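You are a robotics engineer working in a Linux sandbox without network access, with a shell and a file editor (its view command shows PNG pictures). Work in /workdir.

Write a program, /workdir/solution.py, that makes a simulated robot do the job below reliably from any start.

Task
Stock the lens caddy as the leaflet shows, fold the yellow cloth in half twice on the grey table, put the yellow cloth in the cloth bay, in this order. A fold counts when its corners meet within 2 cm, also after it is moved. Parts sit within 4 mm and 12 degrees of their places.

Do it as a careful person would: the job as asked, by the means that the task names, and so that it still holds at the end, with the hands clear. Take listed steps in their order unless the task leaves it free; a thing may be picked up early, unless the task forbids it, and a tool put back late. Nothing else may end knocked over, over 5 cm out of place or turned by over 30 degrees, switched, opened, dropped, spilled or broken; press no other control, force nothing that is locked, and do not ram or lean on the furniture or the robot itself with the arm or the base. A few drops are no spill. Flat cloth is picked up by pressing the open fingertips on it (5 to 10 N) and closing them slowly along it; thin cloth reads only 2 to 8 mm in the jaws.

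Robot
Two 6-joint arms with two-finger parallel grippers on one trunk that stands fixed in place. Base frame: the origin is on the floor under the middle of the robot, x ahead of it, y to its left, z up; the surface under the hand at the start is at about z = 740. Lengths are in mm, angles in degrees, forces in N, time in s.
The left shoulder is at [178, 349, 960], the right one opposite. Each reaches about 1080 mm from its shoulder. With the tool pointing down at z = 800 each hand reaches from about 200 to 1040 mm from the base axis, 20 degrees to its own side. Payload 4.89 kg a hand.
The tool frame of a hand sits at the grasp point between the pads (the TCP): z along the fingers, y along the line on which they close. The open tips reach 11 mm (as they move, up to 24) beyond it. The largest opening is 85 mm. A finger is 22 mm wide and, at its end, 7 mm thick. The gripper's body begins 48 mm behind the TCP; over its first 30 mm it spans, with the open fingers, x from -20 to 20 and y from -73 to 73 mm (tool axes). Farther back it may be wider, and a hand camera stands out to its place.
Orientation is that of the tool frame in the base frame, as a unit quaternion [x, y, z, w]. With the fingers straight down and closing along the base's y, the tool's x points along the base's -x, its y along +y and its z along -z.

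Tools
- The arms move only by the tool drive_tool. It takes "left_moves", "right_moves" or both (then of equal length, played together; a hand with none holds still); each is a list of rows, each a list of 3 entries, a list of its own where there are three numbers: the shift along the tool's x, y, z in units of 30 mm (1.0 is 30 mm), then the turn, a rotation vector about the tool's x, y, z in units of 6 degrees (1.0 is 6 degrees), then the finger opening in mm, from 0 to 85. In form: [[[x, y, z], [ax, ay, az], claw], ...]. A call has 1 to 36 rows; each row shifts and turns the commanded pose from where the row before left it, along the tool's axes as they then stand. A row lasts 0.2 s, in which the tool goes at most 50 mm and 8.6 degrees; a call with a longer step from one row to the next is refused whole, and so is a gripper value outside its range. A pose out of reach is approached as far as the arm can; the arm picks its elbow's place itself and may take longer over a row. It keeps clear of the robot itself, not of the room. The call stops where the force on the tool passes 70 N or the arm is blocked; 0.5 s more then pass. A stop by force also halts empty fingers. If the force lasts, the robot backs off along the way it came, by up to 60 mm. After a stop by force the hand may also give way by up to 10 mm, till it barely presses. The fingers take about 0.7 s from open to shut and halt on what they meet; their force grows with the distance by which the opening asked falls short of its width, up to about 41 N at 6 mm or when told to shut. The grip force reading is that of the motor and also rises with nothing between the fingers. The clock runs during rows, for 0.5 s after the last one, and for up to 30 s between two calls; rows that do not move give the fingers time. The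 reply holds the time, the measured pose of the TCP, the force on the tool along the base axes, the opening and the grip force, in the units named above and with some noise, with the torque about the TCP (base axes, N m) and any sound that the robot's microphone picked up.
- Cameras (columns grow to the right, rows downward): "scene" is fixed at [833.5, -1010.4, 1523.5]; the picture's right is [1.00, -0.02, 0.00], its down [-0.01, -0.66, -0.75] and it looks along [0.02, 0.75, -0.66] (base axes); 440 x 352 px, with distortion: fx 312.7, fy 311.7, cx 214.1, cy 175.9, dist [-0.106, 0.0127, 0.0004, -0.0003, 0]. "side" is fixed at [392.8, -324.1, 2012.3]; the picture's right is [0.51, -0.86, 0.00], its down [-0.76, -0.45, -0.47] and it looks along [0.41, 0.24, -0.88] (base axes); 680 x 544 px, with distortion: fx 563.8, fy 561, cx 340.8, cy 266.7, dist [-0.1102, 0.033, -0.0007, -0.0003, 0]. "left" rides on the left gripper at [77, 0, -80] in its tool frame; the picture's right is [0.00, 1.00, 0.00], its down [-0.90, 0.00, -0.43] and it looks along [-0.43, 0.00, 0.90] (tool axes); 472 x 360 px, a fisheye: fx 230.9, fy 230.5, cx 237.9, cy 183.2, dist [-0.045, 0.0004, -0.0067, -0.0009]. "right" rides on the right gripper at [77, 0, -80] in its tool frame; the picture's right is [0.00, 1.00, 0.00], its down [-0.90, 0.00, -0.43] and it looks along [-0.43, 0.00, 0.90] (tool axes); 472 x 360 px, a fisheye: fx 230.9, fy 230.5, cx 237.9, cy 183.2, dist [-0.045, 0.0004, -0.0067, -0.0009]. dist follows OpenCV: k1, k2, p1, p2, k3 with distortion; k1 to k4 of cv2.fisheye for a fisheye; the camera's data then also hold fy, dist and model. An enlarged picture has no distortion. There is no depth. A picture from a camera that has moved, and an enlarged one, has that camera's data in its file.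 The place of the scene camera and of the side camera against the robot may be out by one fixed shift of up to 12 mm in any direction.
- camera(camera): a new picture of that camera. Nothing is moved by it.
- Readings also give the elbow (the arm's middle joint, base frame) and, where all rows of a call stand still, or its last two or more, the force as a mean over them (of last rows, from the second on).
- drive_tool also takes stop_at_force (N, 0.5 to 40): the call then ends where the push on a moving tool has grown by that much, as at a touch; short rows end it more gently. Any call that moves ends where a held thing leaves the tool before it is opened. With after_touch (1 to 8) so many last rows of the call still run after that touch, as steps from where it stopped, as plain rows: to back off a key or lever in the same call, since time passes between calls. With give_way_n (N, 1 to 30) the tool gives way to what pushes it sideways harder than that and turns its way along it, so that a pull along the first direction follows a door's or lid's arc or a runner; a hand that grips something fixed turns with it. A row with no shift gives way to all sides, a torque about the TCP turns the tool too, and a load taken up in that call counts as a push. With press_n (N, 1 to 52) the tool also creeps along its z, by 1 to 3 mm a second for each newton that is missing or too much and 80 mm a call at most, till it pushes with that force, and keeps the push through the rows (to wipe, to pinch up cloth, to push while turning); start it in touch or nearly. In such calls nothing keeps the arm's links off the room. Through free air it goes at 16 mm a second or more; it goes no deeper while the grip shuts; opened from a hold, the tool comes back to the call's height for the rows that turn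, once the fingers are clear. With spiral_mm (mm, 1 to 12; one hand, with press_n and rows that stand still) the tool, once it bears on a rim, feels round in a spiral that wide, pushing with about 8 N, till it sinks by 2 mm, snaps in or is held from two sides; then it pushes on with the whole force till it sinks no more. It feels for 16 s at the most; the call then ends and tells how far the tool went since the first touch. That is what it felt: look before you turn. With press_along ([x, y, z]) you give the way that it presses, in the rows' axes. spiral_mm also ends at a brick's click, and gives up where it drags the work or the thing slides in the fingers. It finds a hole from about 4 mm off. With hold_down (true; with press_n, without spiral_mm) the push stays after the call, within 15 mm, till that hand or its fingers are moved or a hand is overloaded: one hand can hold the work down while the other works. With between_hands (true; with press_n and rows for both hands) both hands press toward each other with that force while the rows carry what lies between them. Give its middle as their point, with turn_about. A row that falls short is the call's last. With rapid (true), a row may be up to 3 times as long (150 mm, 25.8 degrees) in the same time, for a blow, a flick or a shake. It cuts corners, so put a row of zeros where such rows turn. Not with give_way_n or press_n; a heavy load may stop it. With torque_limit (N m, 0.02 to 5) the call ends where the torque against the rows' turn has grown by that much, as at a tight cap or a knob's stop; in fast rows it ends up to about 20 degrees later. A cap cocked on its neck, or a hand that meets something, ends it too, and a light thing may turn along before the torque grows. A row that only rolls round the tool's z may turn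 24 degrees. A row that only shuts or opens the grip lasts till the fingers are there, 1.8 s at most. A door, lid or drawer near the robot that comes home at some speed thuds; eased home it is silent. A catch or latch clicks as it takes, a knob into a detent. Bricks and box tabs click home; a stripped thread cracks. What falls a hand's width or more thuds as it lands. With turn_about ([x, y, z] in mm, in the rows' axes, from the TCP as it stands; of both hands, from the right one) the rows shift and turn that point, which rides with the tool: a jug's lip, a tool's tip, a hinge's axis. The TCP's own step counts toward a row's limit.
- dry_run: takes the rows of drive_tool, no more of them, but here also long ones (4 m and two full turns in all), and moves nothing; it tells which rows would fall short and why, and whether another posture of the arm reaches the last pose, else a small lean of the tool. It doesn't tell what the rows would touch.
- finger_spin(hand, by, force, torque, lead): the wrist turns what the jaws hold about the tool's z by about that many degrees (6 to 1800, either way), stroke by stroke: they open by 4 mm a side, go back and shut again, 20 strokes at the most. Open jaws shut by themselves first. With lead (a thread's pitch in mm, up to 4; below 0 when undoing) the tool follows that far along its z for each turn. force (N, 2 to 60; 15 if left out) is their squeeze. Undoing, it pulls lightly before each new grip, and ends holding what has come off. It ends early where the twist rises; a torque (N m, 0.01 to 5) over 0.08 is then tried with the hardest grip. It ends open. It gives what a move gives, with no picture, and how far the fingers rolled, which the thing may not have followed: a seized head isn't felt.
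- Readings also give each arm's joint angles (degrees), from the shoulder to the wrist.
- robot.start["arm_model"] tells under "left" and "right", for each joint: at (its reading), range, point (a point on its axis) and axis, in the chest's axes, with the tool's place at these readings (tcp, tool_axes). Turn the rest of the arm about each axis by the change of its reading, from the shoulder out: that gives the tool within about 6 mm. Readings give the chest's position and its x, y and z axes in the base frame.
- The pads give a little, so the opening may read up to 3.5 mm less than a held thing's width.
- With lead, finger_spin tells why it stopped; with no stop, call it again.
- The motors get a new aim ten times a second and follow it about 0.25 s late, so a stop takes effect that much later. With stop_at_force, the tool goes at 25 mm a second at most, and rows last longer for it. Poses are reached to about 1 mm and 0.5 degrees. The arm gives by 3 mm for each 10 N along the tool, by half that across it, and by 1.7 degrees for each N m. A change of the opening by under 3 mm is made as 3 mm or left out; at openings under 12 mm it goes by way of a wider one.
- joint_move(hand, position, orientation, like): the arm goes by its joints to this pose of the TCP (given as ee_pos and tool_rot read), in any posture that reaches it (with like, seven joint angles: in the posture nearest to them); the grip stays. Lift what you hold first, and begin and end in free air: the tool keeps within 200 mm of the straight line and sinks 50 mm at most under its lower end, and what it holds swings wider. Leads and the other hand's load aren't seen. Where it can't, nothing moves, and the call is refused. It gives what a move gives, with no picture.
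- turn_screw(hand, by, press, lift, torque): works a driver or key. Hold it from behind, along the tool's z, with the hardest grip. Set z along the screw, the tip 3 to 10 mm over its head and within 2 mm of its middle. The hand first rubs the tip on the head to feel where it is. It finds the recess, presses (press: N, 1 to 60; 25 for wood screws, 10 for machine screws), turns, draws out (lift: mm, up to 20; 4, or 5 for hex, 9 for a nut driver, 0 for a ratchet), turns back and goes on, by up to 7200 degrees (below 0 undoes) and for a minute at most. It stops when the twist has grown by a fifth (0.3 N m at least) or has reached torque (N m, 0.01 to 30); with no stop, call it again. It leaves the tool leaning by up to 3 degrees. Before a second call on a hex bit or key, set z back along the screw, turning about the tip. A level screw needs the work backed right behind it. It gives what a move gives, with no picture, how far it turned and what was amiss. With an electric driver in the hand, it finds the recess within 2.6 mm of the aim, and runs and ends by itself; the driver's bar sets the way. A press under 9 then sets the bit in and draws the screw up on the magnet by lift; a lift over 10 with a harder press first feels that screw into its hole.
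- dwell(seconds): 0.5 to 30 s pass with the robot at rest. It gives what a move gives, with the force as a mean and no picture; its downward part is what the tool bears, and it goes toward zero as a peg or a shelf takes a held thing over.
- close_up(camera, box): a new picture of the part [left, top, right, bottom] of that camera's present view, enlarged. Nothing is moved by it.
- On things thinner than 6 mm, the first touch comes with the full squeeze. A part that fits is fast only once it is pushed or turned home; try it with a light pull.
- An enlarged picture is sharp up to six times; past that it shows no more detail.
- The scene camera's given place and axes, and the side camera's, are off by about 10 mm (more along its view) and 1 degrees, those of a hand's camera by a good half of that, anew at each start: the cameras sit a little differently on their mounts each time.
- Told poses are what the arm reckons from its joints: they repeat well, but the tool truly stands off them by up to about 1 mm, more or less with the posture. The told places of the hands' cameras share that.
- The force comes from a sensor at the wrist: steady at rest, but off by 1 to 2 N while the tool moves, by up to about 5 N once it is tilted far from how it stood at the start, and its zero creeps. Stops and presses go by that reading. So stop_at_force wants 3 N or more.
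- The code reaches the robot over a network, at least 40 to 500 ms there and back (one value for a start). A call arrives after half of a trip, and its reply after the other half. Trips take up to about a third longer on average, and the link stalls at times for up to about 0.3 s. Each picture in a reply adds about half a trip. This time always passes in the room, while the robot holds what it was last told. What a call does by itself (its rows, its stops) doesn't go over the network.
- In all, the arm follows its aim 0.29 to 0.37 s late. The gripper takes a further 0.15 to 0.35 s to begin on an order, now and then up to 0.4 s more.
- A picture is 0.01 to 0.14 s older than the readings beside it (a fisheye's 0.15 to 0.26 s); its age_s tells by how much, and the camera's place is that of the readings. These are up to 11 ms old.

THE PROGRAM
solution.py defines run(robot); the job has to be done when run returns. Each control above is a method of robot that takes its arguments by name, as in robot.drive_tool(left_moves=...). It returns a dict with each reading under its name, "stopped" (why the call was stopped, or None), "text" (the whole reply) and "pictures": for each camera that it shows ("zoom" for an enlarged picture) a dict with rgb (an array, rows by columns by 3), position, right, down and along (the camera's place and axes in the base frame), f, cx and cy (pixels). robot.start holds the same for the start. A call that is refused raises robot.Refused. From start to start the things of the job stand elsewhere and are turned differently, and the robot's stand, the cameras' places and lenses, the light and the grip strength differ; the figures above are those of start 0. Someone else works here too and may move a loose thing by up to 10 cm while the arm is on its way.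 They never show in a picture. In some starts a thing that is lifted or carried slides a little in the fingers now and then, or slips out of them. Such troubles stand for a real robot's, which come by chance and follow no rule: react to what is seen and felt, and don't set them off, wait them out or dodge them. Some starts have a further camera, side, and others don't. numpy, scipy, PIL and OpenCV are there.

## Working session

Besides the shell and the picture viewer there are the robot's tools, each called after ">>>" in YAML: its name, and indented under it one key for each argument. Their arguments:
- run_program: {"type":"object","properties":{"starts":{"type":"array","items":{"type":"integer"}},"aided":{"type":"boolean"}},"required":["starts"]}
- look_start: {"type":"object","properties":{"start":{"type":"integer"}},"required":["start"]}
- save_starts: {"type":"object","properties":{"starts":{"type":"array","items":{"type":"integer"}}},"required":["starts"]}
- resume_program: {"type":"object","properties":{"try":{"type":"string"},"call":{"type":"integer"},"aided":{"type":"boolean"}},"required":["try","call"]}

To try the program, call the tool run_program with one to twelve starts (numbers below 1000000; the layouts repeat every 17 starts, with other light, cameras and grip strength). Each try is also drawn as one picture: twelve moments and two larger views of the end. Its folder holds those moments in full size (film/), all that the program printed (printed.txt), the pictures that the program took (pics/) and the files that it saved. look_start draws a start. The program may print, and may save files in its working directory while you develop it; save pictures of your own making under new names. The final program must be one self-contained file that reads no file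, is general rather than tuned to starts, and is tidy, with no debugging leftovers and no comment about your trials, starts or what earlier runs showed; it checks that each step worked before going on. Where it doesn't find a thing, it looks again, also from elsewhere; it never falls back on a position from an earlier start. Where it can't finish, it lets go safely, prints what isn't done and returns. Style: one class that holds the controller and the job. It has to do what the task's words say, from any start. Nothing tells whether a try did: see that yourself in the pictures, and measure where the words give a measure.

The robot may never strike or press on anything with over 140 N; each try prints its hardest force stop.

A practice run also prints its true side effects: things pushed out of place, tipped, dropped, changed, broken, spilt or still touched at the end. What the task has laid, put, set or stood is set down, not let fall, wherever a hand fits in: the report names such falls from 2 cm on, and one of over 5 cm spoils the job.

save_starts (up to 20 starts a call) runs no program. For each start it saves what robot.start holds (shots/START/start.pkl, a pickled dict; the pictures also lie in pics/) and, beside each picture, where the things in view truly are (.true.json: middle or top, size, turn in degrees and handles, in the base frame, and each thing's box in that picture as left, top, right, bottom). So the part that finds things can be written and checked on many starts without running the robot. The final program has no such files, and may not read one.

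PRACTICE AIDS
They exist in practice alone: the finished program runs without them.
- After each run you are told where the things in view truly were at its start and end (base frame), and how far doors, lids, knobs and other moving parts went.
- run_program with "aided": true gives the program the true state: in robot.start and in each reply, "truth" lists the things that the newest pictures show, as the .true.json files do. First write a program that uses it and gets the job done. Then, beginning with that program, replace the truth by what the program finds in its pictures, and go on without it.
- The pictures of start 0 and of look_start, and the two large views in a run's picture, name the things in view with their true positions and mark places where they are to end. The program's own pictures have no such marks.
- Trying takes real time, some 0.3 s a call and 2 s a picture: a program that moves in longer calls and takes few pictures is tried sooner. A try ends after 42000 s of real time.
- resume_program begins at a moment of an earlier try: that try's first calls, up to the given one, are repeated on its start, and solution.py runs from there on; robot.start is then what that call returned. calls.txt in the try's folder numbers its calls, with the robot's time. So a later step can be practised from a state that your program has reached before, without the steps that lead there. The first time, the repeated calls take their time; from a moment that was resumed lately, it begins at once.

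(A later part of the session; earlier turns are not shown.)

```bash
cd /workdir; cat src/20_camera.py src/25_table.py src/55_arms.py
```

```text
    # ----------------------------------------------------------------- cameras

    @staticmethod
    def project(picture, points):
        """The pixels at which a picture shows these points."""
        seen = (np.asarray(points, float) - picture["eye"]) @ picture["axes"]
        if picture.get("model") == "fisheye":
            aside = np.maximum(np.hypot(seen[..., 0], seen[..., 1]), 1e-9)
            angle = np.minimum(np.arctan2(aside, seen[..., 2]), 1.4)
            scale = angle * np.polyval(np.r_[picture["dist"][::-1], 1.0], angle ** 2) / aside
        else:
            scale = 1 / np.maximum(seen[..., 2], 1e-3)
        focal = np.array([picture["f"], picture.get("fy", picture["f"])])
        return seen[..., :2] * scale[..., None] * focal + [picture["cx"], picture["cy"]]

    @staticmethod
    def sample(image, pixels, outside=0.0):
        """The image's values at these pixels."""
        flat = np.clip(pixels.reshape(-1, 2), -9, 9999).astype(np.float32)
        grid = np.resize(flat, (len(flat) // 1000 + 1, 1000, 2))
        values = cv2.remap(np.asarray(image, np.float32), grid, None, cv2.INTER_LINEAR,
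                           borderValue=(outside,) * 4)
        return values.reshape(-1, *image.shape[2:])[:len(flat)].reshape(*pixels.shape[:-1], *image.shape[2:])

    @staticmethod
    def mounted(picture, mount):
        """The picture with its camera put right by the mount's shift and turn."""
        u, _, v = np.linalg.svd(np.array([picture["right"], picture["down"], picture["along"]]).T)
        axes = u @ v
        return dict(picture, eye=picture["position"] + axes @ mount[:3],
                    axes=axes @ Rotation.from_rotvec(mount[3:], degrees=True).as_matrix())

    def camera_at(self, hand, pose):
        """The hand's camera, without a picture, as it stands at a pose."""
        rotation = self.attitude(pose)
        told = {key: rotation.apply(self.lens[hand][key]) for key in ("position", "right", "down", "along")}
        told["position"] += pose[:3]
        return self.mounted({**self.lens[hand], **told}, self.mount[hand])

    def look(self, hand, points=None):
        """A new picture from a hand's camera, enlarged to the points if any are given."""
        pose = self.pose(hand)
        box = None
        if points is not None:
            pixels = self.project(self.camera_at(hand, pose), points).reshape(-1, 2)
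            low = np.maximum(pixels.min(0) - 3, 0)
            high = np.minimum(pixels.max(0) + 3, self.lens[hand]["rgb"].shape[1::-1])
            if 20 < (high - low).min() and (high - low).max() < 300:
                box = [int(edge) for edge in np.r_[low, high]]
        if box:
            picture = self.robot.close_up(camera=hand, box=box)["pictures"]["zoom"]
        else:
            picture = self.robot.camera(camera=hand)["pictures"][hand]
        return self.develop(hand, picture, pose, self.width(hand))

    def develop(self, hand, picture, pose, opening):
        """Adds to a picture its true camera, what the fingers hide, and colours set by the table's grey."""
        self.skews[hand].append(picture["position"] - pose[:3] - self.attitude(pose).apply(CAMERA_PLACE))
        position = picture["position"] - np.median(self.skews[hand], 0)
        picture = self.mounted(dict(picture, hand=hand, position=position, opening=opening), self.mount[hand])
        rgb = picture["rgb"].astype(np.float32)
        hidden = np.zeros(rgb.shape[:2], np.uint8)
        if picture.get("model") == "fisheye":
            rows, columns = np.indices(hidden.shape)
            hidden[np.hypot(columns - picture["cx"], rows - picture["cy"]) > 0.99 * picture["f"]] = 1
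        margin = 1.5 if self.mount[hand].any() else 6.0
        boxes = self.hand_boxes(opening)[:9]
        boxes[3, 0, 1], boxes[7, 1, 1] = max(boxes[3, 0, 1], 10), min(boxes[7, 1, 1], -10)
        boxes[8, 1, 2] = -55
        for low, high in boxes:
            corners = np.stack(np.meshgrid(*np.linspace(low - margin, high + margin, 4).T), -1).reshape(-1, 3)
            pixels = self.project(picture, pose[:3] + self.attitude(pose).apply(corners))
            cv2.fillConvexPoly(hidden, cv2.convexHull(np.clip(pixels, -3000, 3000).astype(np.int32)), 1)
        picture["open"] = 1.0 - hidden
        shown = rgb[hidden == 0]
        grey = shown[(np.ptp(shown, axis=1) < 0.2 * shown.max(1)) & (shown @ [1, -1.84, 1] > 0) & (shown.max(1) < 250)]
        if len(grey) > 500:
            grey = grey[grey.sum(1) > 0.6 * np.percentile(grey.sum(1), 90)]
            self.grey[hand] = np.maximum(np.median(grey, 0), 30)
        picture["tone"] = cv2.GaussianBlur(rgb, (0, 0), 0.7) / self.grey[hand].astype(np.float32)
        picture["hsv"] = cv2.cvtColor(picture["tone"], cv2.COLOR_RGB2HSV)
        return picture

    def coloured(self, picture, colour):
        """Which pixels show this colour."""
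        hue, saturation, value = np.moveaxis(picture["hsv"], -1, 0)
        if colour in COLOURS:
            first, last, pale, dark = COLOURS[colour]
            red, _, blue = np.moveaxis(picture["rgb"], -1, 0)
            glare = (colour == "yellow") & (red > 248) & (blue < 200)
            return ((hue - first) % 360 < last - first + 12 * glare) & (saturation * (1 + glare) > pale) & (value > dark)
        if colour == "black":
            return value < 0.47
        if colour == "dusky":
            return (value < 0.34) | self.coloured(picture, "violet")
        if colour == "brown":
            return (value < 0.85) & (saturation < 0.55)
        if colour in ("white", "steel"):
            return (saturation < 0.25) & (value > 0.25)
        return value > -1

    @staticmethod
    def plane(low, high, pitch, z):
        """A level grid of points, indexed by x and then by y."""
        x, y = np.meshgrid(np.arange(low[0], high[0], pitch), np.arange(low[1], high[1], pitch), indexing="ij")
        return np.stack([x, y, np.full(x.shape, float(z))], -1)

    def share(self, pictures, images, grid):
        """The mean of an image per picture over the pictures that show each grid point, and their count."""
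        total, count = np.zeros(grid.shape[:-1]), np.zeros(grid.shape[:-1])
        for picture, image in zip(pictures, images):
            pixels = self.project(picture, grid)
            shown = self.sample(picture["open"], pixels) > 0.99
            total += shown * self.sample(image, pixels)
            count += shown
        return total / np.maximum(count, 1), count

    def viewpoint(self, hand, point, distance, yaw, lean=0.0):
        """The pose at which the camera sees the point from that far, clear of the fingers, or None.

        With no lean the fingers point straight down. The hand leans out as far as reach and wall demand.
        """
        point = np.asarray(point, float)
        yaw = self.wrap(yaw, self.bearing(hand, point))
        out = self.outward(hand, point, yaw)
        for more in range(0, 55, 5):
            pose = np.array([0, 0, 0, yaw, lean + more * out[0], more * out[1]], float)
            pose[:3] = point - self.attitude(pose).apply(distance * SIGHT + CAMERA_PLACE)
            if self.fits(hand, pose, 10) and self.corners(pose, 85.0)[:, 2].min() > TABLE_Z + 115:
                return pose
        return None

    # ---------------------------------------------------- fitting known shapes

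    def drawn(self, picture, body, points, tangents):
        """Pixels and pixel normals of a body's edge points, and the pixels per mm at each."""
        places = body[0] + body[1].apply(points)
        pixels = self.project(picture, places)
        along = self.unit(self.project(picture, places + 0.5 * body[1].apply(tangents)) - pixels)
        normals = np.stack([along[:, 1], -along[:, 0]], -1)
        across = self.unit(np.cross(body[1].apply(tangents), places - picture["eye"]))
        scale = np.abs(np.sum((self.project(picture, places + across) - pixels) * normals, -1))
        return pixels, normals, np.maximum(scale, 0.1)

    def edge_strength(self, picture, pixels, normals, blur):
        """How clearly, from 0 to 1, the picture has an edge across each normal."""
        key = ("tensor", round(blur, 1))
        if key not in picture:
            smooth = cv2.GaussianBlur(np.log(picture["tone"] + 0.12), (0, 0), max(0.6, 0.6 * blur))
            dy, dx = np.gradient(smooth, axis=(0, 1))
            tensor = np.stack([(dx * dx).sum(-1), (dx * dy).sum(-1), (dy * dy).sum(-1)], -1)
            picture[key] = cv2.GaussianBlur(tensor, (0, 0), max(0.5, 0.5 * blur)) * (1.5 + blur) ** 2
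        xx, xy, yy = np.moveaxis(self.sample(picture[key], pixels), -1, 0)
        across = xx * normals[..., 0] ** 2 + 2 * xy * normals[..., 0] * normals[..., 1] + yy * normals[..., 1] ** 2
        step = np.sqrt(np.maximum(across, 0)) - np.sqrt(np.maximum(xx + yy - across, 0))
        return np.maximum(step, 0) / (np.abs(step) + 0.12)

    def sweep(self, picture, shape, body, shifts, pitch):
        """How well the shape fits the picture at each of these shifts from the body's place."""
        points, tangents, patches = shape(picture, body)
        _, normals, scale = self.drawn(picture, body, points, tangents)
        pixels = self.project(picture, body[0] + shifts[:, None] + body[1].apply(points))
        shown = self.sample(picture["open"], pixels) > 0.99
        strength = self.edge_strength(picture, pixels, normals, 0.5 * pitch * np.median(scale))
        score = np.where(shown, strength, 0.15).mean(1)
        right = []
        for colour, places in patches.items():
            pixels = self.project(picture, body[0] + shifts[:, None] + body[1].apply(places))
            shown = self.sample(picture["open"], pixels) > 0.99
            right.append(np.where(shown, self.sample(self.coloured(picture, colour), pixels), 0.5).mean(1))
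        return score * np.mean(right, 0) ** 2 if right else score

    def search(self, picture, shape, body, span, pitch):
        """The best fit of the shape within span of the body's place, and its score."""
        shifts = self.plane((-span, -span), (span + 0.1, span + 0.1), pitch, 0).reshape(-1, 3)
        scores = self.sweep(picture, shape, body, shifts, pitch)
        return (body[0] + shifts[scores.argmax()], body[1]), scores.max()

    def match(self, picture, shape, body, reach):
        """Pairs the shape's edge points with the nearest clear edges within reach mm of them."""
        points, tangents, _ = shape(picture, body)
        pixels, normals, scale = self.drawn(picture, body, points, tangents)
        offsets = np.linspace(-1, 1, 41) * (reach * scale[:, None] + 1.5)
        line = pixels[:, None] + offsets[..., None] * normals[:, None]
        aside = normals[:, None, ::-1] * [1, -1]
        strip = sum(self.sample(picture["tone"], line + k * aside) for k in (-1.5, 0, 1.5)) / 3
        slope = np.linalg.norm(ndimage.gaussian_filter1d(strip, 1.5, axis=1, order=1), axis=-1)
        slope /= (strip.mean((1, 2))[:, None] + 0.12) * np.diff(offsets)[:, :1]
        peak = (slope > np.roll(slope, 1, 1)) & (slope >= np.roll(slope, -1, 1))
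        peak[:, [0, -1]] = False
        best = (slope * peak * np.exp(-np.linspace(-1.3, 1.3, 41) ** 2)).argmax(1)
        index = np.arange(len(points))
        shown = self.sample(picture["open"], line).min(1) > 0.99
        found = shown & peak[index, best] & (slope[index, best] > 0.03)
        return dict(picture=picture, points=points[found], pixels=line[index, best][found],
                    normals=normals[found] / scale[found, None], shown=shown.sum())

    def solve(self, matches, body, slack, axes=Rotation.identity()):
        """Moves the body, by about slack along and about the axes, onto its matched edges.

        With twelve slacks the camera's mount is fitted too. Returns the body and how
        much of its visible outline lies on edges.
        """
        slack = np.asarray(slack, float)
        free = slack > 0
        hand = matches[0]["picture"]["hand"]

        def unpack(values):
            change = np.zeros(len(slack))
            change[free] = values * slack[free]
            swing = Rotation.from_rotvec(axes.apply(change[3:6]), degrees=True)
            return (body[0] + axes.apply(change[:3]), swing * body[1]), change[6:]

        def misses(values):
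            moved, mount = unpack(values)
            out = []
            for pair in matches:
                picture = self.mounted(pair["picture"], mount) if len(mount) else pair["picture"]
                pixels = self.project(picture, moved[0] + moved[1].apply(pair["points"]).reshape(-1, 3))
                out.append(np.sum((pixels - pair["pixels"]) * pair["normals"], -1))
            return np.concatenate(out + [0.3 * values])

        if sum(len(pair["points"]) for pair in matches) < 12:
            return body, 0.0
        rough = least_squares(misses, np.zeros(free.sum()), loss="soft_l1", f_scale=0.3)
        fine = least_squares(misses, rough.x, loss="cauchy", f_scale=0.3)
        moved, mount = unpack(fine.x)
        if len(mount):
            self.mount[hand] = mount
        pixel = np.concatenate([np.linalg.norm(pair["normals"], axis=-1) for pair in matches])
        close = np.sum(np.abs(fine.fun[:-free.sum()]) < np.maximum(0.7, pixel))
        return moved, close / sum(pair["shown"] for pair in matches)

    def align(self, picture, shape, body, slack, reaches=(2.5, 1.2), axes=Rotation.identity()):
        """Fits the shape to the picture's edges from close by."""
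        quality = 0.0
        for reach in reaches:
            body, quality = self.solve([self.match(picture, shape, body, reach)], body, slack, axes)
        return body, quality

    # --------------------------------------------------------------- the table

    def survey(self, hand, views):
        """Pictures of the table from high above, for views given as x, y and lean."""
        pictures = []
        for x, y, lean in views:
            pose = self.viewpoint(hand, [x, y, TABLE_Z], 420, 0, lean)
            if pose is not None and not self.travel(hand, pose, rest=2):
                pictures.append(self.look(hand))
                if self.held:
                    self.carried()
                    pictures[-1] = self.without(pictures[-1], [self.held])
        return pictures

    def spot_table(self, pictures):
        """The low and high corner of the table's top, or None."""
        grid = self.plane((250, -1000), (1300, 800), 4.0, TABLE_Z)
        grey = [(picture["hsv"][..., 1] < 0.13) & (picture["hsv"][..., 2] > 0.55)
                & (picture["tone"] @ [1, -1.88, 1] > 0) for picture in pictures]
        top = self.share(pictures, grey, grid)[0]
        bounds = np.zeros((2, 2))
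        for axis, least in ((1, 800), (0, 380)):
            steps = ndimage.gaussian_filter1d(top.sum(1 - axis), 1.0, order=1)
            line = grid[..., axis].mean(1 - axis)
            pairs = (steps[:, None] - steps) * (line - line[:, None] > least)
            bounds[:, axis] = line[list(np.unravel_index(pairs.argmax(), pairs.shape))]
            top *= np.abs(grid[..., 1] - (bounds[1, 1] - 300)) < 300
        return bounds if pairs.max() > 20 else None

    def find_table(self):
        """Finds the table's top from above, with both hands' cameras."""
        for _ in range(2):
            pictures = self.survey("right", [(560, -400, 0), (820, -330, 26)])
            self.park("right")
            pictures += self.survey("left", [(560, 30, 0), (560, 330, 0), (840, 330, 26), (840, 30, 26)])
            self.table = self.spot_table(pictures)
            if self.table is not None:
                return
        raise self.Unfinished("the table was not found")

    def overview(self, hand):
        """Pictures of the table from a hand's side."""
        self.park(OTHER[hand])
        self.opening[hand] = self.opening[hand] if self.held else 85.0
        (front, right), (back, left) = self.table
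        lanes = left - np.array([110, 370, 630]) if hand == "left" else right + np.array([260, 520])
        near, far = [[(x, y, lean) for y in lanes] for x, lean in ((front + 110, 0), (back - 150, 10))]
        return self.survey(hand, near + far[::-1])

    def spot_leaflet(self, pictures):
        """The middle of the lower edge of the leaflet on its easel, or None."""
        foot = np.array([[0, -EASEL_HALF, 2], [0, EASEL_HALF, 2]])
        corners = np.vstack([foot, foot[::-1] + EASEL_TOP])
        sides = np.roll(corners, -1, 0) - corners
        points = (corners + np.linspace(0.05, 0.95, 20)[:, None, None] * sides).reshape(-1, 3)
        outline = points, np.tile(self.unit(sides), (20, 1)), {}
        shifts = self.plane((-50, -50), (50, 50), 5.0, 0).reshape(-1, 3)
        best, most = None, 0.3
        for place in self.plane(self.table[0] + [50, 200], self.table[1] - [100, 150], 100.0, TABLE_Z).reshape(-1, 3):
            body = place, Rotation.identity()
            scores = np.mean([self.sweep(picture, lambda *_: outline, body, shifts, 5.0) for picture in pictures], 0)
            if scores.max() > most:
                best, most = place + shifts[scores.argmax()], scores.max()
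        self.note("leaflet", best, most)
        return best

    # -------------------------------------------------------- both arms at once

    def limbs(self, hand, pose):
        """Balls, as x, y, z and radius, that fill a hand and its arm at a pose."""
        rotation = self.attitude(pose)
        along = rotation.apply(UP)
        wrist = pose[:3] - WRIST_BACK * along
        aside = self.turn(self.bearing(hand, wrist)).apply([0.0, 1.0, 0.0])
        link = wrist - WRIST_AHEAD * self.unit(np.cross(along, aside))
        forearm = link + SIDE[hand] * WRIST_ASIDE * aside
        back = self.shoulder[hand] - forearm
        rise = self.unit(np.cross(aside, back)) * np.sqrt(max(0.0, ARM_SPAN ** 2 - back @ back))
        elbow, inboard = forearm + 0.47 * back + 0.5 * rise, -SIDE[hand] * WRIST_ASIDE * aside
        balls = [np.c_[pose[:3] + rotation.apply(HAND_BALLS[:, :3]), HAND_BALLS[:, 3]]]
        for start, end, radius in ((wrist + 60 * along, wrist - 15 * along, 58), (link, forearm, 58),
                                   (forearm, elbow, 52), (elbow, elbow + inboard, 66),
                                   (elbow + inboard, self.shoulder[hand] + inboard, 60)):
            balls.append(np.c_[np.linspace(start, end, 7), np.full(7, radius)])
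        return np.vstack(balls)

    @staticmethod
    def apart(some, others):
        """The least distance between two sets of balls."""
        distances = np.linalg.norm(some[:, None, :3] - others[:, :3], axis=-1)
        return (distances - some[:, None, 3] - others[:, 3]).min(initial=1000.0)

    def tips_at(self, place, yaw, pitch=0.0, roll=0.0):
        """The pose that has the shut fingers' tips at a place."""
        pose = np.array([0, 0, 0, yaw, pitch, roll], float)
        pose[:3] = place - self.attitude(pose).apply(self.tip_length(0) * UP)
        return pose

    def tips(self, hand):
        pose = self.pose(hand)
        return pose[:3] + self.attitude(pose).apply(self.tip_length(0) * UP)

    def allowed(self, hand, options, rises):
        """Of the options, each a cost and a pose, those that clear the room at these rises; the cheapest first."""
        for cost, pose in sorted(options, key=lambda option: option[0]):
            if all(self.fits(hand, self.raised(pose, rise), 5, PINCH) for rise in rises):
                balls = self.limbs(hand, pose)
                if self.apart(balls, self.clutter) > 2 and (balls[2:, 2] - balls[2:, 3]).min() > TABLE_Z:
                    yield cost, pose, balls

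    def easiest(self, options, rises=(0,), gap=ARM_GAP):
        """The least cost at which each hand takes one of its options clear of the other, and the poses."""
        streams = [self.allowed(hand, options[hand], rises) for hand in options]
        found = [[] for _ in options]
        for count in (1, 8, 60):
            found = [some + list(islice(stream, count)) for some, stream in zip(found, streams)]
            for choice in sorted(product(*found), key=lambda choice: sum(option[0] for option in choice)):
                if len(choice) < 2 or self.apart(choice[0][2], choice[1][2]) > gap:
                    return sum(option[0] for option in choice), {hand: one[1] for hand, one in zip(options, choice)}
        return np.inf, None
```

```bash
cd /workdir; cat src/60_cloth_see.py src/65_cloth_hands.py
```

```text
    # ---------------------------------------------------------- seeing the cloth

    def spot_cloth(self, pictures):
        """Points all over the cloth, roughly; none if the pictures don't show it."""
        grid = self.plane(self.table[0], self.table[1], 8.0, TABLE_Z + 20)
        yellow = self.share(pictures, [self.coloured(picture, "yellow") for picture in pictures], grid)[0]
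        return grid[ndimage.binary_opening(yellow > 0.5, iterations=2)]

    def cloth_mask(self, picture, pixels, least):
        """Which of a grid of pixels show the largest yellow patch; None if it has fewer than so many."""
        yellow = self.sample(self.coloured(picture, "yellow"), pixels) > 0.5
        patches = ndimage.label(ndimage.binary_opening(ndimage.binary_closing(yellow, iterations=2)))[0]
        sizes = np.bincount(patches.ravel(), minlength=2)[1:]
        if sizes.max() < least:
            return None
        mask = ndimage.binary_fill_holes(patches == 1 + sizes.argmax())
        tone = self.sample(picture["tone"], pixels)
        tint = 1 - tone[..., 2] / np.maximum(tone[..., 0], 0.05)
        mask = (ndimage.binary_erosion(mask, iterations=3)
                | ndimage.binary_dilation(mask, iterations=2) & (tint > 0.62 * np.median(tint[mask])))
        return ndimage.gaussian_filter(mask.astype(float), 1.0) > 0.5

    def trace(self, picture, low, high):
        """The cloth as a picture shows it from above, mapped at 1 mm to the pixel between two places; or None.

        depth is the distance from its outline, positive inside, and rough how much it is creased.
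        """
        grid = self.plane(low, high, 1.0, self.ground((low + high) / 2) + 2)
        pixels = self.project(picture, grid)
        tone = self.sample(picture["tone"], pixels)
        mask = self.cloth_mask(picture, pixels, 0.07 * CLOTH ** 2)
        if mask is None:
            return None
        outline = max(cv2.findContours(mask.astype(np.uint8), cv2.RETR_EXTERNAL, cv2.CHAIN_APPROX_NONE)[0], key=len)
        outline = ndimage.gaussian_filter1d(outline[:, 0, ::-1].astype(float), 1.5, axis=0, mode="wrap")
        run = np.cumsum(np.linalg.norm(outline - np.roll(outline, 1, 0), axis=1))
        outline = np.stack([np.interp(np.arange(0, run[-1], 1.0), run, axis, period=run[-1]) for axis in outline.T], -1)
        depth = ndimage.distance_transform_edt(mask) - ndimage.distance_transform_edt(~mask)
        shade = np.log(tone[..., :2].mean(-1) + 0.05)
        rough = ndimage.gaussian_gradient_magnitude(shade, 2.0) * (depth > 5)
        shown = ndimage.binary_erosion(self.sample(picture["open"], pixels) > 0.99)
        return dict(grid=grid, origin=grid[0, 0, :2], depth=depth, rough=rough, outline=outline + grid[0, 0, :2],
                    middle=grid[mask].mean(0), area=mask.sum() / CLOTH ** 2, whole=shown[depth > -4].all())

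    def relief(self, pictures, grid):
        """How high the cloth stands over a grid: the level at which its weave matches in pictures taken side by side."""
        levels = np.arange(-7.5, 50, 1.5)
        layers = [np.dstack([np.log(picture["rgb"][..., :2].mean(-1) + 8), picture["open"] * self.coloured(picture, "yellow")])
                  for picture in pictures]
        costs = []
        for level in levels:
            weaves, missed = [], 0.0
            for picture, layer in zip(pictures, layers):
                shade, yellow = cv2.split(self.sample(layer, self.project(picture, grid + level * UP)))
                weave = ndimage.gaussian_filter(shade, 1.0) - ndimage.gaussian_filter(shade, (1.0, 3.5))
                weaves.append(weave / np.sqrt(cv2.GaussianBlur(weave ** 2, (0, 0), 3.0) + 1e-6))
                missed += (1 - yellow) / len(pictures)
            costs.append(cv2.GaussianBlur(np.var(weaves, 0) + 0.6 * missed, (0, 0), 4.0))
        best = np.clip(np.argmin(costs, 0), 1, len(levels) - 2)
        below, at, above = np.take_along_axis(np.array(costs), np.array([best - 1, best, best + 1]), 0)
        height = levels[best] + 1.5 * np.clip((below - above) / np.maximum(2 * (below + above - 2 * at), 1e-6), -1, 1)
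        glare = self.sample(pictures[0]["rgb"][..., 0], self.project(pictures[0], grid)) > 250
        return np.where((at < 0.62 * np.median(costs, 0)) & (ndimage.uniform_filter(1.0 * glare, 15) < 0.4), height, 0.0)

    def mapped(self, cloth, key, points):
        """The values of one of the cloth's maps at these points."""
        return self.sample(cloth[key], (np.asarray(points)[..., :2] - cloth["origin"])[..., ::-1], -300.0)

    def bends(self, cloth, arm):
        """The angle at each point of the outline between the points that far along it on both sides."""
        outline = cloth["outline"]
        ahead, behind = (self.unit(np.roll(outline, shift, 0) - outline) for shift in (-arm, arm))
        angles = np.degrees(np.arccos(np.clip(np.sum(ahead * behind, -1), -1, 1)))
        return np.where(self.mapped(cloth, "depth", outline + 11 * self.unit(ahead + behind)) > 0, angles, 180)

    def vertices(self, cloth):
        """The outline's corners, each with its place, its angle and the ends of its two straight sides.

        clean tells how flat and square it is, and trust how likely it is a corner of the cloth itself:
        those are sharp, where a fold is round, and often have a whole side of the cloth beside them.
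        """
        outline, angles = cloth["outline"], self.bends(cloth, 22)
        tips = np.clip(ndimage.minimum_filter1d(self.bends(cloth, 6), 17, mode="wrap"), 100, 150)
        found = []
        for index in np.flatnonzero((angles == ndimage.minimum_filter1d(angles, 41, mode="wrap")) & (angles < 145)):
            place, ways, ends = outline[index], [], []
            for way in (1, -1):
                side = np.roll(outline, -index, 0)[::way][4:int(1.1 * CLOTH)]
                ways.append(self.unit(side[30:50].mean(0) - side[:12].mean(0)))
                lengths = [length for length in range(10, len(side), 3)
                           if self.bow(side[:length]) < 2.5 + 0.035 * length]
                ends.append(side[max(lengths, default=10)])
            angle = np.degrees(np.arccos(ways[0] @ ways[1]))
            patch = self.plane((6, 6), (56, 56), 2.0, 0)[..., :2].reshape(-1, 2)
            rough = np.percentile(self.mapped(cloth, "rough", place + patch[patch.sum(1) < 70] @ ways), 95)
            runs = np.linalg.norm(ends - place, axis=1)
            clean = np.exp(-((angle - 90) / 24) ** 2 - (rough / 0.022) ** 2) * min(1.0, runs.min() / 60)
            whole = np.exp(-((runs - 0.97 * CLOTH) / 20) ** 2).max()
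            odds = np.exp((116 - tips[index]) / 10 + 1.7 * whole + 1.9 * clean + 0.09 * max(0, 75 - angle))
            found.append(dict(place=place, angle=angle, ends=ends, clean=clean, trust=odds / (1 + odds)))
        return found

    def bow(self, line):
        """How far a line of points strays from the chord between its ends."""
        along = self.unit(line[-1] - line[0])
        return np.abs((line - line[0]) @ [-along[1], along[0]]).max()

    def see_cloth(self, near):
        """Looks down on the cloth near a place till it is wholly in view; returns its map, or None."""
        hands = HANDS if self.ground(near) > TABLE_Z else HANDS[::-1]
        for hand, distance in ((hands[0], 370), (hands[0], 370), (hands[0], 450), (hands[1], 450)):
            middle = np.r_[near[:2], self.ground(near) + 2]
            poses = [self.viewpoint(hand, middle + [0, aside, 0], distance, 0) for aside in (0, 60, -60)]
            if any(pose is None for pose in poses):
                continue
            self.park(OTHER[hand])
            self.opening[hand] = 85.0
            if self.travel(hand, poses[0], rest=2):
                continue
            cloth = self.trace(self.look(hand), middle - 280, middle + 280)
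            if cloth is not None and cloth["whole"]:
                low, high = cloth["outline"].min(0) - 20, cloth["outline"].max(0) + 20
                bounds = np.c_[cloth["outline"], np.full(len(cloth["outline"]), middle[2])][::10, None] + 25 * AROUND
                pictures = [self.look(hand, bounds)]
                for pose in poses[1:]:
                    self.go(hand, pose, rest=3)
                    pictures.append(self.look(hand, bounds))
                cloth = self.trace(pictures[0], low, high)
                self.keep("cloth", dict(p=pictures, t=self.truth("yellow cloth"), low=low, high=high))
            if cloth is not None and cloth["whole"]:
                return dict(cloth, height=self.relief(pictures, cloth["grid"]))
            near = near if cloth is None else cloth["middle"]
        return None

    def leeway(self, points):
        """How far these points lie inside the free part of the table."""
        return self.sample(self.free, (points[..., :2] - self.table[0] + 200)[..., ::-1] / 4, -200.0)

    def find_cloth(self, near):
        """The cloth's map, from near a place or else from wherever on the table it lies."""
        for hand in (*HANDS[::-1], None):
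            cloth = None if near is None else self.see_cloth(near)
            if cloth is not None:
                self.cl("STATE")
                return cloth
            points = self.spot_cloth(self.overview(hand)) if hand else []
            near = np.median(points, 0) if len(points) else None
        raise self.Unfinished("the cloth was not found")

    def map_room(self):
        """Maps the free part of the table and fills what stands on it with balls."""
        grid = self.plane(self.table[0] - 200, self.table[1] + 200, 4.0, TABLE_Z)
        local = self.caddy[1].inv().apply(grid.reshape(-1, 3) - self.caddy[0]).reshape(grid.shape)
        outside = (np.abs(local[..., :2]) - CADDY_HALF).max(-1)
        free = ((grid[..., :2] > self.table[0]) & (grid[..., :2] < self.table[1])).all(-1) & (outside > 0)
        walls = (np.abs(outside + 2) < 2) | (outside < 0) & (np.abs(local[..., 1] - BAY_MIDDLE[1] + BAY_HALF[1] + 2) < 2)
        balls = [np.insert(grid[walls][::3] + (CADDY_TOP - 5) * UP, 3, 5.0, axis=1)]
        for name, (foot, rotation) in self.parts.items():
            radius = PARTS[name]["hole"][2]
            axis = np.linspace(radius, self.height(name) - radius / 2, 5)[:, None] * rotation.apply(UP)
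            balls.append(np.insert(foot + axis, 3, radius + 2, axis=1))
            free &= np.linalg.norm(grid[..., :2] - foot[:2], axis=-1) > radius + 10
        if self.leaflet is not None:
            behind, aside, _ = np.moveaxis(grid - self.leaflet, -1, 0)
            free &= (behind < -8) | (behind > EASEL_DEPTH) | (np.abs(aside) > EASEL_HALF + 8)
            board = [self.leaflet + [6, y, 4] + share * EASEL_TOP for share in np.linspace(0, 1, 13)
                     for y in np.linspace(8 - EASEL_HALF, EASEL_HALF - 8, 15)]
            balls.append(np.insert(board, 3, 22.0, axis=1))
        self.free = 4 * (ndimage.distance_transform_edt(free) - ndimage.distance_transform_edt(~free))
        self.clutter = np.vstack(balls)

    # -------------------------------------------------------- handling the cloth

    def pinch_options(self, place, yaw, opening, cost=0.0):
        """Costs and poses at which the open fingertips stand on both sides of a place, at any pitch."""
        options, place = [], np.r_[place[:2], self.ground(place)]
        for pitch in range(-40, 41, 8):
            pose = np.array([0, 0, 0, yaw, pitch, 0], float)
            touch = [np.clip(pitch / 2, -7, 7), 0, self.tip_length(opening) + 1.5]
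            pose[:3] = place - self.attitude(pose).apply(touch)
            options.append((cost + abs(pitch) / 6 + pitch ** 2 / 150, pose))
        return options

    def ridge_options(self, hand, place, inward, opening):
        """Pinches that raise a ridge along a way into the cloth, with the camera outside it if that can be."""
        yaws = self.wrap(self.heading(inward) + np.array([0, 180]), self.bearing(hand, place))
        return [option for yaw, cost in zip(yaws, (0, 12)) for option in self.pinch_options(place, yaw, opening, cost)]

    def corner_options(self, hand, cloth, place, inward):
        """Pinches, at every yaw, as near to a place on the outline as can be; best with their ridge along a way inward.

        Both fingertips have to stand on the cloth unless it is bunched up between them.
        """
        spots = self.plane(place - 70, place + 70, 2.0, 0).reshape(-1, 3)
        spots = spots[(self.mapped(cloth, "depth", spots) > 7) & (spots[:, 0] > self.table[0][0] + 22)]
        bunched = self.mapped(cloth, "height", spots) > 9
        costs = np.linalg.norm(spots[:, :2] - place, axis=1) / 2
        costs += 0.7 * np.maximum(0, 14 - self.mapped(cloth, "depth", spots))
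        costs += sum(25 * (np.linalg.norm(spots[:, :2] - miss[:2], axis=1) < 26) for miss in self.missed)
        low = self.clutter[self.clutter[:, 2] < TABLE_Z + CADDY_TOP]
        costs += 3 * np.maximum(0, 36 - np.linalg.norm(spots[:, None, :2] - low[:, :2], axis=-1).min(1))
        options = []
        for askew in range(-180, 180, 15) if len(spots) else ():
            yaw = self.wrap(self.heading(inward) + askew, self.bearing(hand, place))
            pads = self.turn(yaw).apply([[0, PINCH / 2 + 3, 0], [0, -PINCH / 2 - 3, 0]])
            short = np.maximum(0, 7 - self.mapped(cloth, "depth", spots[:, None] + pads).min(1))
            total = costs + np.where(short < 3.5, 0.7 * short, np.where(bunched, 6.0, 100.0))
            cost = total.min() + 9 * np.sin(np.radians(askew)) ** 2 + abs(askew) / 30 + 4 * (askew != 0)
            options += self.pinch_options(spots[total.argmin()], yaw, PINCH, cost) if total.min() < 100 else []
        return options

    def unshifted(self, hand, cloth):
        """Whether a hand's camera shows the cloth where it was mapped."""
        picture = self.look(hand)
        grid = self.plane(self.tips(hand) - 90, self.tips(hand) + 90, 3.0, TABLE_Z + 3)
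        yellow, shown = self.share([picture], [self.coloured(picture, "yellow")], grid)
        depth = self.mapped(cloth, "depth", grid)
        blur = np.percentile(cloth["height"][cloth["depth"] > 5], 95)
        inside, outside = (shown > 0) & (depth > 8 + blur / 2), (shown > 0) & (depth < -12 - 1.5 * blur)
        wrong = np.sum(inside & (yellow < 0.5)) + np.sum(outside & (yellow > 0.5))
        self.note("unshifted", hand, wrong, inside.sum(), picture=picture if wrong > 20 else None)
        return wrong < 40 + 0.12 * inside.sum()

    def outside(self, hand, pose, middle, rise):
        """The pose raised, and drawn away from the middle between the hands as far as there is room."""
        away = np.r_[(pose[:2] - middle[:2]) / max(50.0, np.linalg.norm(pose[:2] - middle[:2])), 0, 0, 0, 0]
        options = [(-by, self.raised(pose, rise) + by * away) for by in (40, 20)]
        return next(self.allowed(hand, options, (0,)), (0, self.raised(pose, rise)))[1]

    def pinch(self, cloth, poses, heading, opening, anchor=None):
        """Pinches the cloth up with one hand or both, to draw it off along a heading; tells whether they hold it.

        While the jaws shut, the fingertips on the side of the anchor, a place, stand still.
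        """
        across = self.turn(heading).apply([0, 1, 0])
        middle = np.mean([pose[:3] for pose in poses.values()], 0)
        self.opening.update({hand: opening for hand in poses})
        if not (self.assemble({hand: self.outside(hand, pose, middle, HOVER) for hand, pose in poses.items()})
                and not self.move({hand: [self.raised(pose, 45)] for hand, pose in poses.items()}, step=25.0, rest=2)
                and all(self.unshifted(hand, cloth) for hand in poses)):
            return False
        self.move({hand: [self.raised(pose, 20)] for hand, pose in poses.items()}, step=15.0)
        self.move({hand: [self.raised(pose, 2)] for hand, pose in poses.items()}, step=5.0, stop_at_force=5)
        self.facing = heading
        for hand, pose in poses.items():
            inward = 0 * UP if anchor is None else self.unit(np.r_[anchor[:2] - self.tips(hand)[:2], 0])
            self.pinched[hand] = dict(side=np.sign((pose[:3] - middle) @ across), twist=pose[3] - heading, pitch=pose[4],
                                      slide=self.turn(-pose[3]).apply(inward) * [0, 1, 0])
        self.gather(np.r_[opening, opening, np.arange(opening - 5, 0, -5), 0, 0, 0], 7)
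        self.note("pinched", *[x for hand in poses for x in (hand, self.pose(hand), self.pose(hand)[:3] - poses[hand][:3], self.width(hand))])
        self.move({hand: [self.raised(self.pose(hand), 15)] for hand in poses}, step=8.0)
        self.missed += [pose[:3] for hand, pose in poses.items() if not self.grips(hand)]
        return self.holds_cloth()

    def gather(self, openings, press):
        """Takes the jaws through these openings with their tips pressed on the cloth, each hand along its slide."""
        rows = {}
        for hand, grip in self.pinched.items():
            pose = self.pose(hand)
            way = self.attitude(pose).inv().apply(self.turn(pose[3]).apply(grip["slide"]))
            changes = np.diff(openings, prepend=self.opening[hand])
            rows[hand] = [[(-way * change / 60).tolist(), [0, 0, 0], float(opening)]
                          for opening, change in zip(openings, changes)]
            self.opening[hand] = float(openings[-1])
        self.drive(rows, press_n=press)

    def grips(self, hand):
        return self.width(hand) > 0.6

    def holds_cloth(self):
        return all(self.grips(hand) for hand in self.pinched)

    def hold(self):
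        """The middle between the pinching fingertips, and their span."""
        tips = np.array([self.tips(hand) for hand in self.pinched])
        return tips.mean(0), np.linalg.norm(tips[0] - tips[-1])

    def stance(self, middle, heading, span, grips=None):
        """The cost and the poses, leaning as little as they may, of holding the cloth in this way."""
        options = {}
        for hand, grip in (grips or self.pinched).items():
            place = middle + self.turn(heading).apply([0, grip["side"] * span / 2, 0])
            wanted = heading + grip["twist"]
            yaw = np.clip(wanted, *(self.bearing(hand, place) + np.array([-145, 145])))
            sideways = 1.5 if place[2] > TABLE_Z + 35 else 6.0
            options[hand] = [(np.hypot(pitch - grip["pitch"], sideways * roll) / 3 + abs(wanted - yaw),
                              self.tips_at(place, yaw, pitch, roll)) for pitch, roll in LEANS if sideways * abs(roll) < 150]
        return self.easiest(options)

    def bring(self, *stations, **options):
        """Carries the pinched cloth through stations of middle, heading and span; tells whether it got there."""
        middle, span = self.hold()
        last, ways = np.r_[middle, self.facing, span], []
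        for station in (np.r_[station] for station in stations):
            count = 1 + int(max(abs(station[3] - last[3]) / 25, np.linalg.norm(station[:3] - last[:3]) / 170))
            ways += [self.stance(at[:3], *at[3:])[1] for at in np.linspace(last, station, count + 1)[1:]]
            last = station
        if None in ways:
            self.note("NO STANCE", stations)
            return False
        stopped = self.move({hand: [way[hand] for way in ways] for hand in self.pinched}, **options)
        self.facing = last[3] + np.mean([self.pose(hand)[3] - ways[-1][hand][3] for hand in self.pinched]) * bool(stopped)
        return not stopped and self.holds_cloth()

    def stretch(self, most):
        """Draws the hands apart till the cloth between them is taut, and eases off a little."""
        middle, span = self.hold()
        poses = self.stance(middle, self.facing, most)[1]
        if poses is not None:
            self.move({hand: [pose] for hand, pose in poses.items()}, step=2.5, stop_at_force=3.5)
        middle, span = self.hold()
        self.note("stretched", span, self.now["left_force"], self.now["right_force"], self.width("left"), self.width("right"))
        return self.holds_cloth() and self.bring((middle, self.facing, span - 8), step=10.0, rest=2)

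    def plan_lay(self, footprint, path, ends, headings, aim):
        """The stations along which the hanging cloth is laid on a free part of the table, or None.

        The footprint and the path, as steps ahead and up, are given from where the hands' middle
        ends, with x along their heading. It ends at one of the ends, best with the cloth near the aim;
        headings rates each heading.
        """
        plans, span = [], self.hold()[1]
        for heading, awkward in headings.items():
            turn = self.turn(heading)
            room = self.leeway(ends[:, None] + turn.apply(footprint)).min(1)
            reach = np.linalg.norm(ends + turn.apply(footprint.mean(0)) - aim, axis=1)
            costs = 2 * np.maximum(0, 25 - room) + reach / 10 + awkward
            plans += [(costs[index], ends[index], heading) for index in np.argsort(costs)[:1 + 10 // len(headings)]]
        best = np.inf, None
        for cost, end, heading in sorted(plans, key=lambda plan: plan[0])[:10]:
            way = self.turn(heading).apply([1, 0, 0])
            stations = [(end + ahead * way + up * UP, heading, span) for ahead, up in path]
            if cost < best[0]:
                cost += sum(self.stance(*station)[0] for station in (*stations[:2], stations[-1])) / 3
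                best = min(best, (cost, stations), key=lambda plan: plan[0])
        self.note("lay plan", best[0], best[1] and best[1][-1])
        return best[1]

    def lay(self, depth, half_width, awkward):
        """Lays the cloth, which hangs this deep, out by drawing it along the table; tells whether that went as planned."""
        footprint = self.footprint((25, half_width), (-235, max(half_width, 85)), (-depth - DRAG, 20))
        path = [(-depth - DRAG, depth + 15), (-DRAG - 20, 35), (0, LOW)]
        ends = self.plane(self.table[0], self.table[1], 12.0, TABLE_Z).reshape(-1, 3)
        headings = {heading: awkward(heading) for heading in self.wrap(np.arange(0, 360, 15), self.facing)}
        stations = self.plan_lay(footprint, path, ends, headings, WORKPLACE)
        return (stations is not None and self.bring(stations[0], step=30.0, rest=6)
                and self.bring(*stations[1:], step=22.0, rest=2))

    def lay_over_edge(self, length, half_width, aim):
        """Lets the cloth hang down before the table and draws it in over the edge, which opens its hems.

        Tells whether that went as planned.
        """
        reach = length + 25
        footprint = self.footprint((20, half_width), (-length, half_width))
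        path = [(-reach - 70, length + 40), (-reach - 55, 40), (-reach, 26), (-45, 22), (0, LOW)]
        ends = self.plane(self.table[0] + [reach, 0], [self.table[0][0] + reach + 1, self.table[1][1]], 20.0, TABLE_Z)[0]
        stations = self.plan_lay(footprint, path, ends, {self.wrap(0.0, self.facing): 0}, aim)
        return (stations is not None and self.bring(stations[0], step=30.0, rest=3)
                and self.bring(*stations[1:], step=22.0, rest=2))

    def unpinch(self, smooth):
        """Sets the pinched cloth down, lowering it first if it still hangs, and lifts the hands off it.

        To smooth it, the fingertips press on it while they part, and come off it gently, as it is stretched then.
        Returns the place near which it lies.
        """
        (middle, span), hands = self.hold(), list(self.pinched)
        if middle[2] > self.ground(middle) + 30:
            places = self.plane(self.table[0], self.table[1], 20.0, TABLE_Z).reshape(-1, 3)
            place = places[np.argmax(np.minimum(self.leeway(places), 150) - np.linalg.norm(places - WORKPLACE, axis=1) / 5)]
            self.note("LOWERING", middle, place)
            self.bring((np.r_[place[:2], max(middle[2], TRAVEL_Z)], self.facing, span), step=25.0)
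            self.bring((place + 18 * UP, self.facing, span), step=25.0)
        middle = self.hold()[0]
        if smooth:
            self.move({hand: [self.raised(self.pose(hand), self.ground(middle) + 4 - self.tips(hand)[2])] for hand in hands},
                      step=5.0, stop_at_force=4)
            self.cl("touch")
            self.gather(np.r_[0, 0, 0, np.linspace(12, PINCH + 15, 9), PINCH + 15, PINCH + 15], 6)
            self.move({hand: [self.raised(self.pose(hand), 4)] for hand in hands}, step=0.6)
        else:
            self.jaws({hand: 30.0 for hand in hands}, 5)
        self.cl("opened")
        self.pinched = {}
        self.move({hand: [self.raised(self.pose(hand), 40)] for hand in hands}, step=10.0)
        self.move({hand: [self.outside(hand, self.pose(hand), middle, HOVER - 40)] for hand in hands}, step=25.0)
        return middle
```

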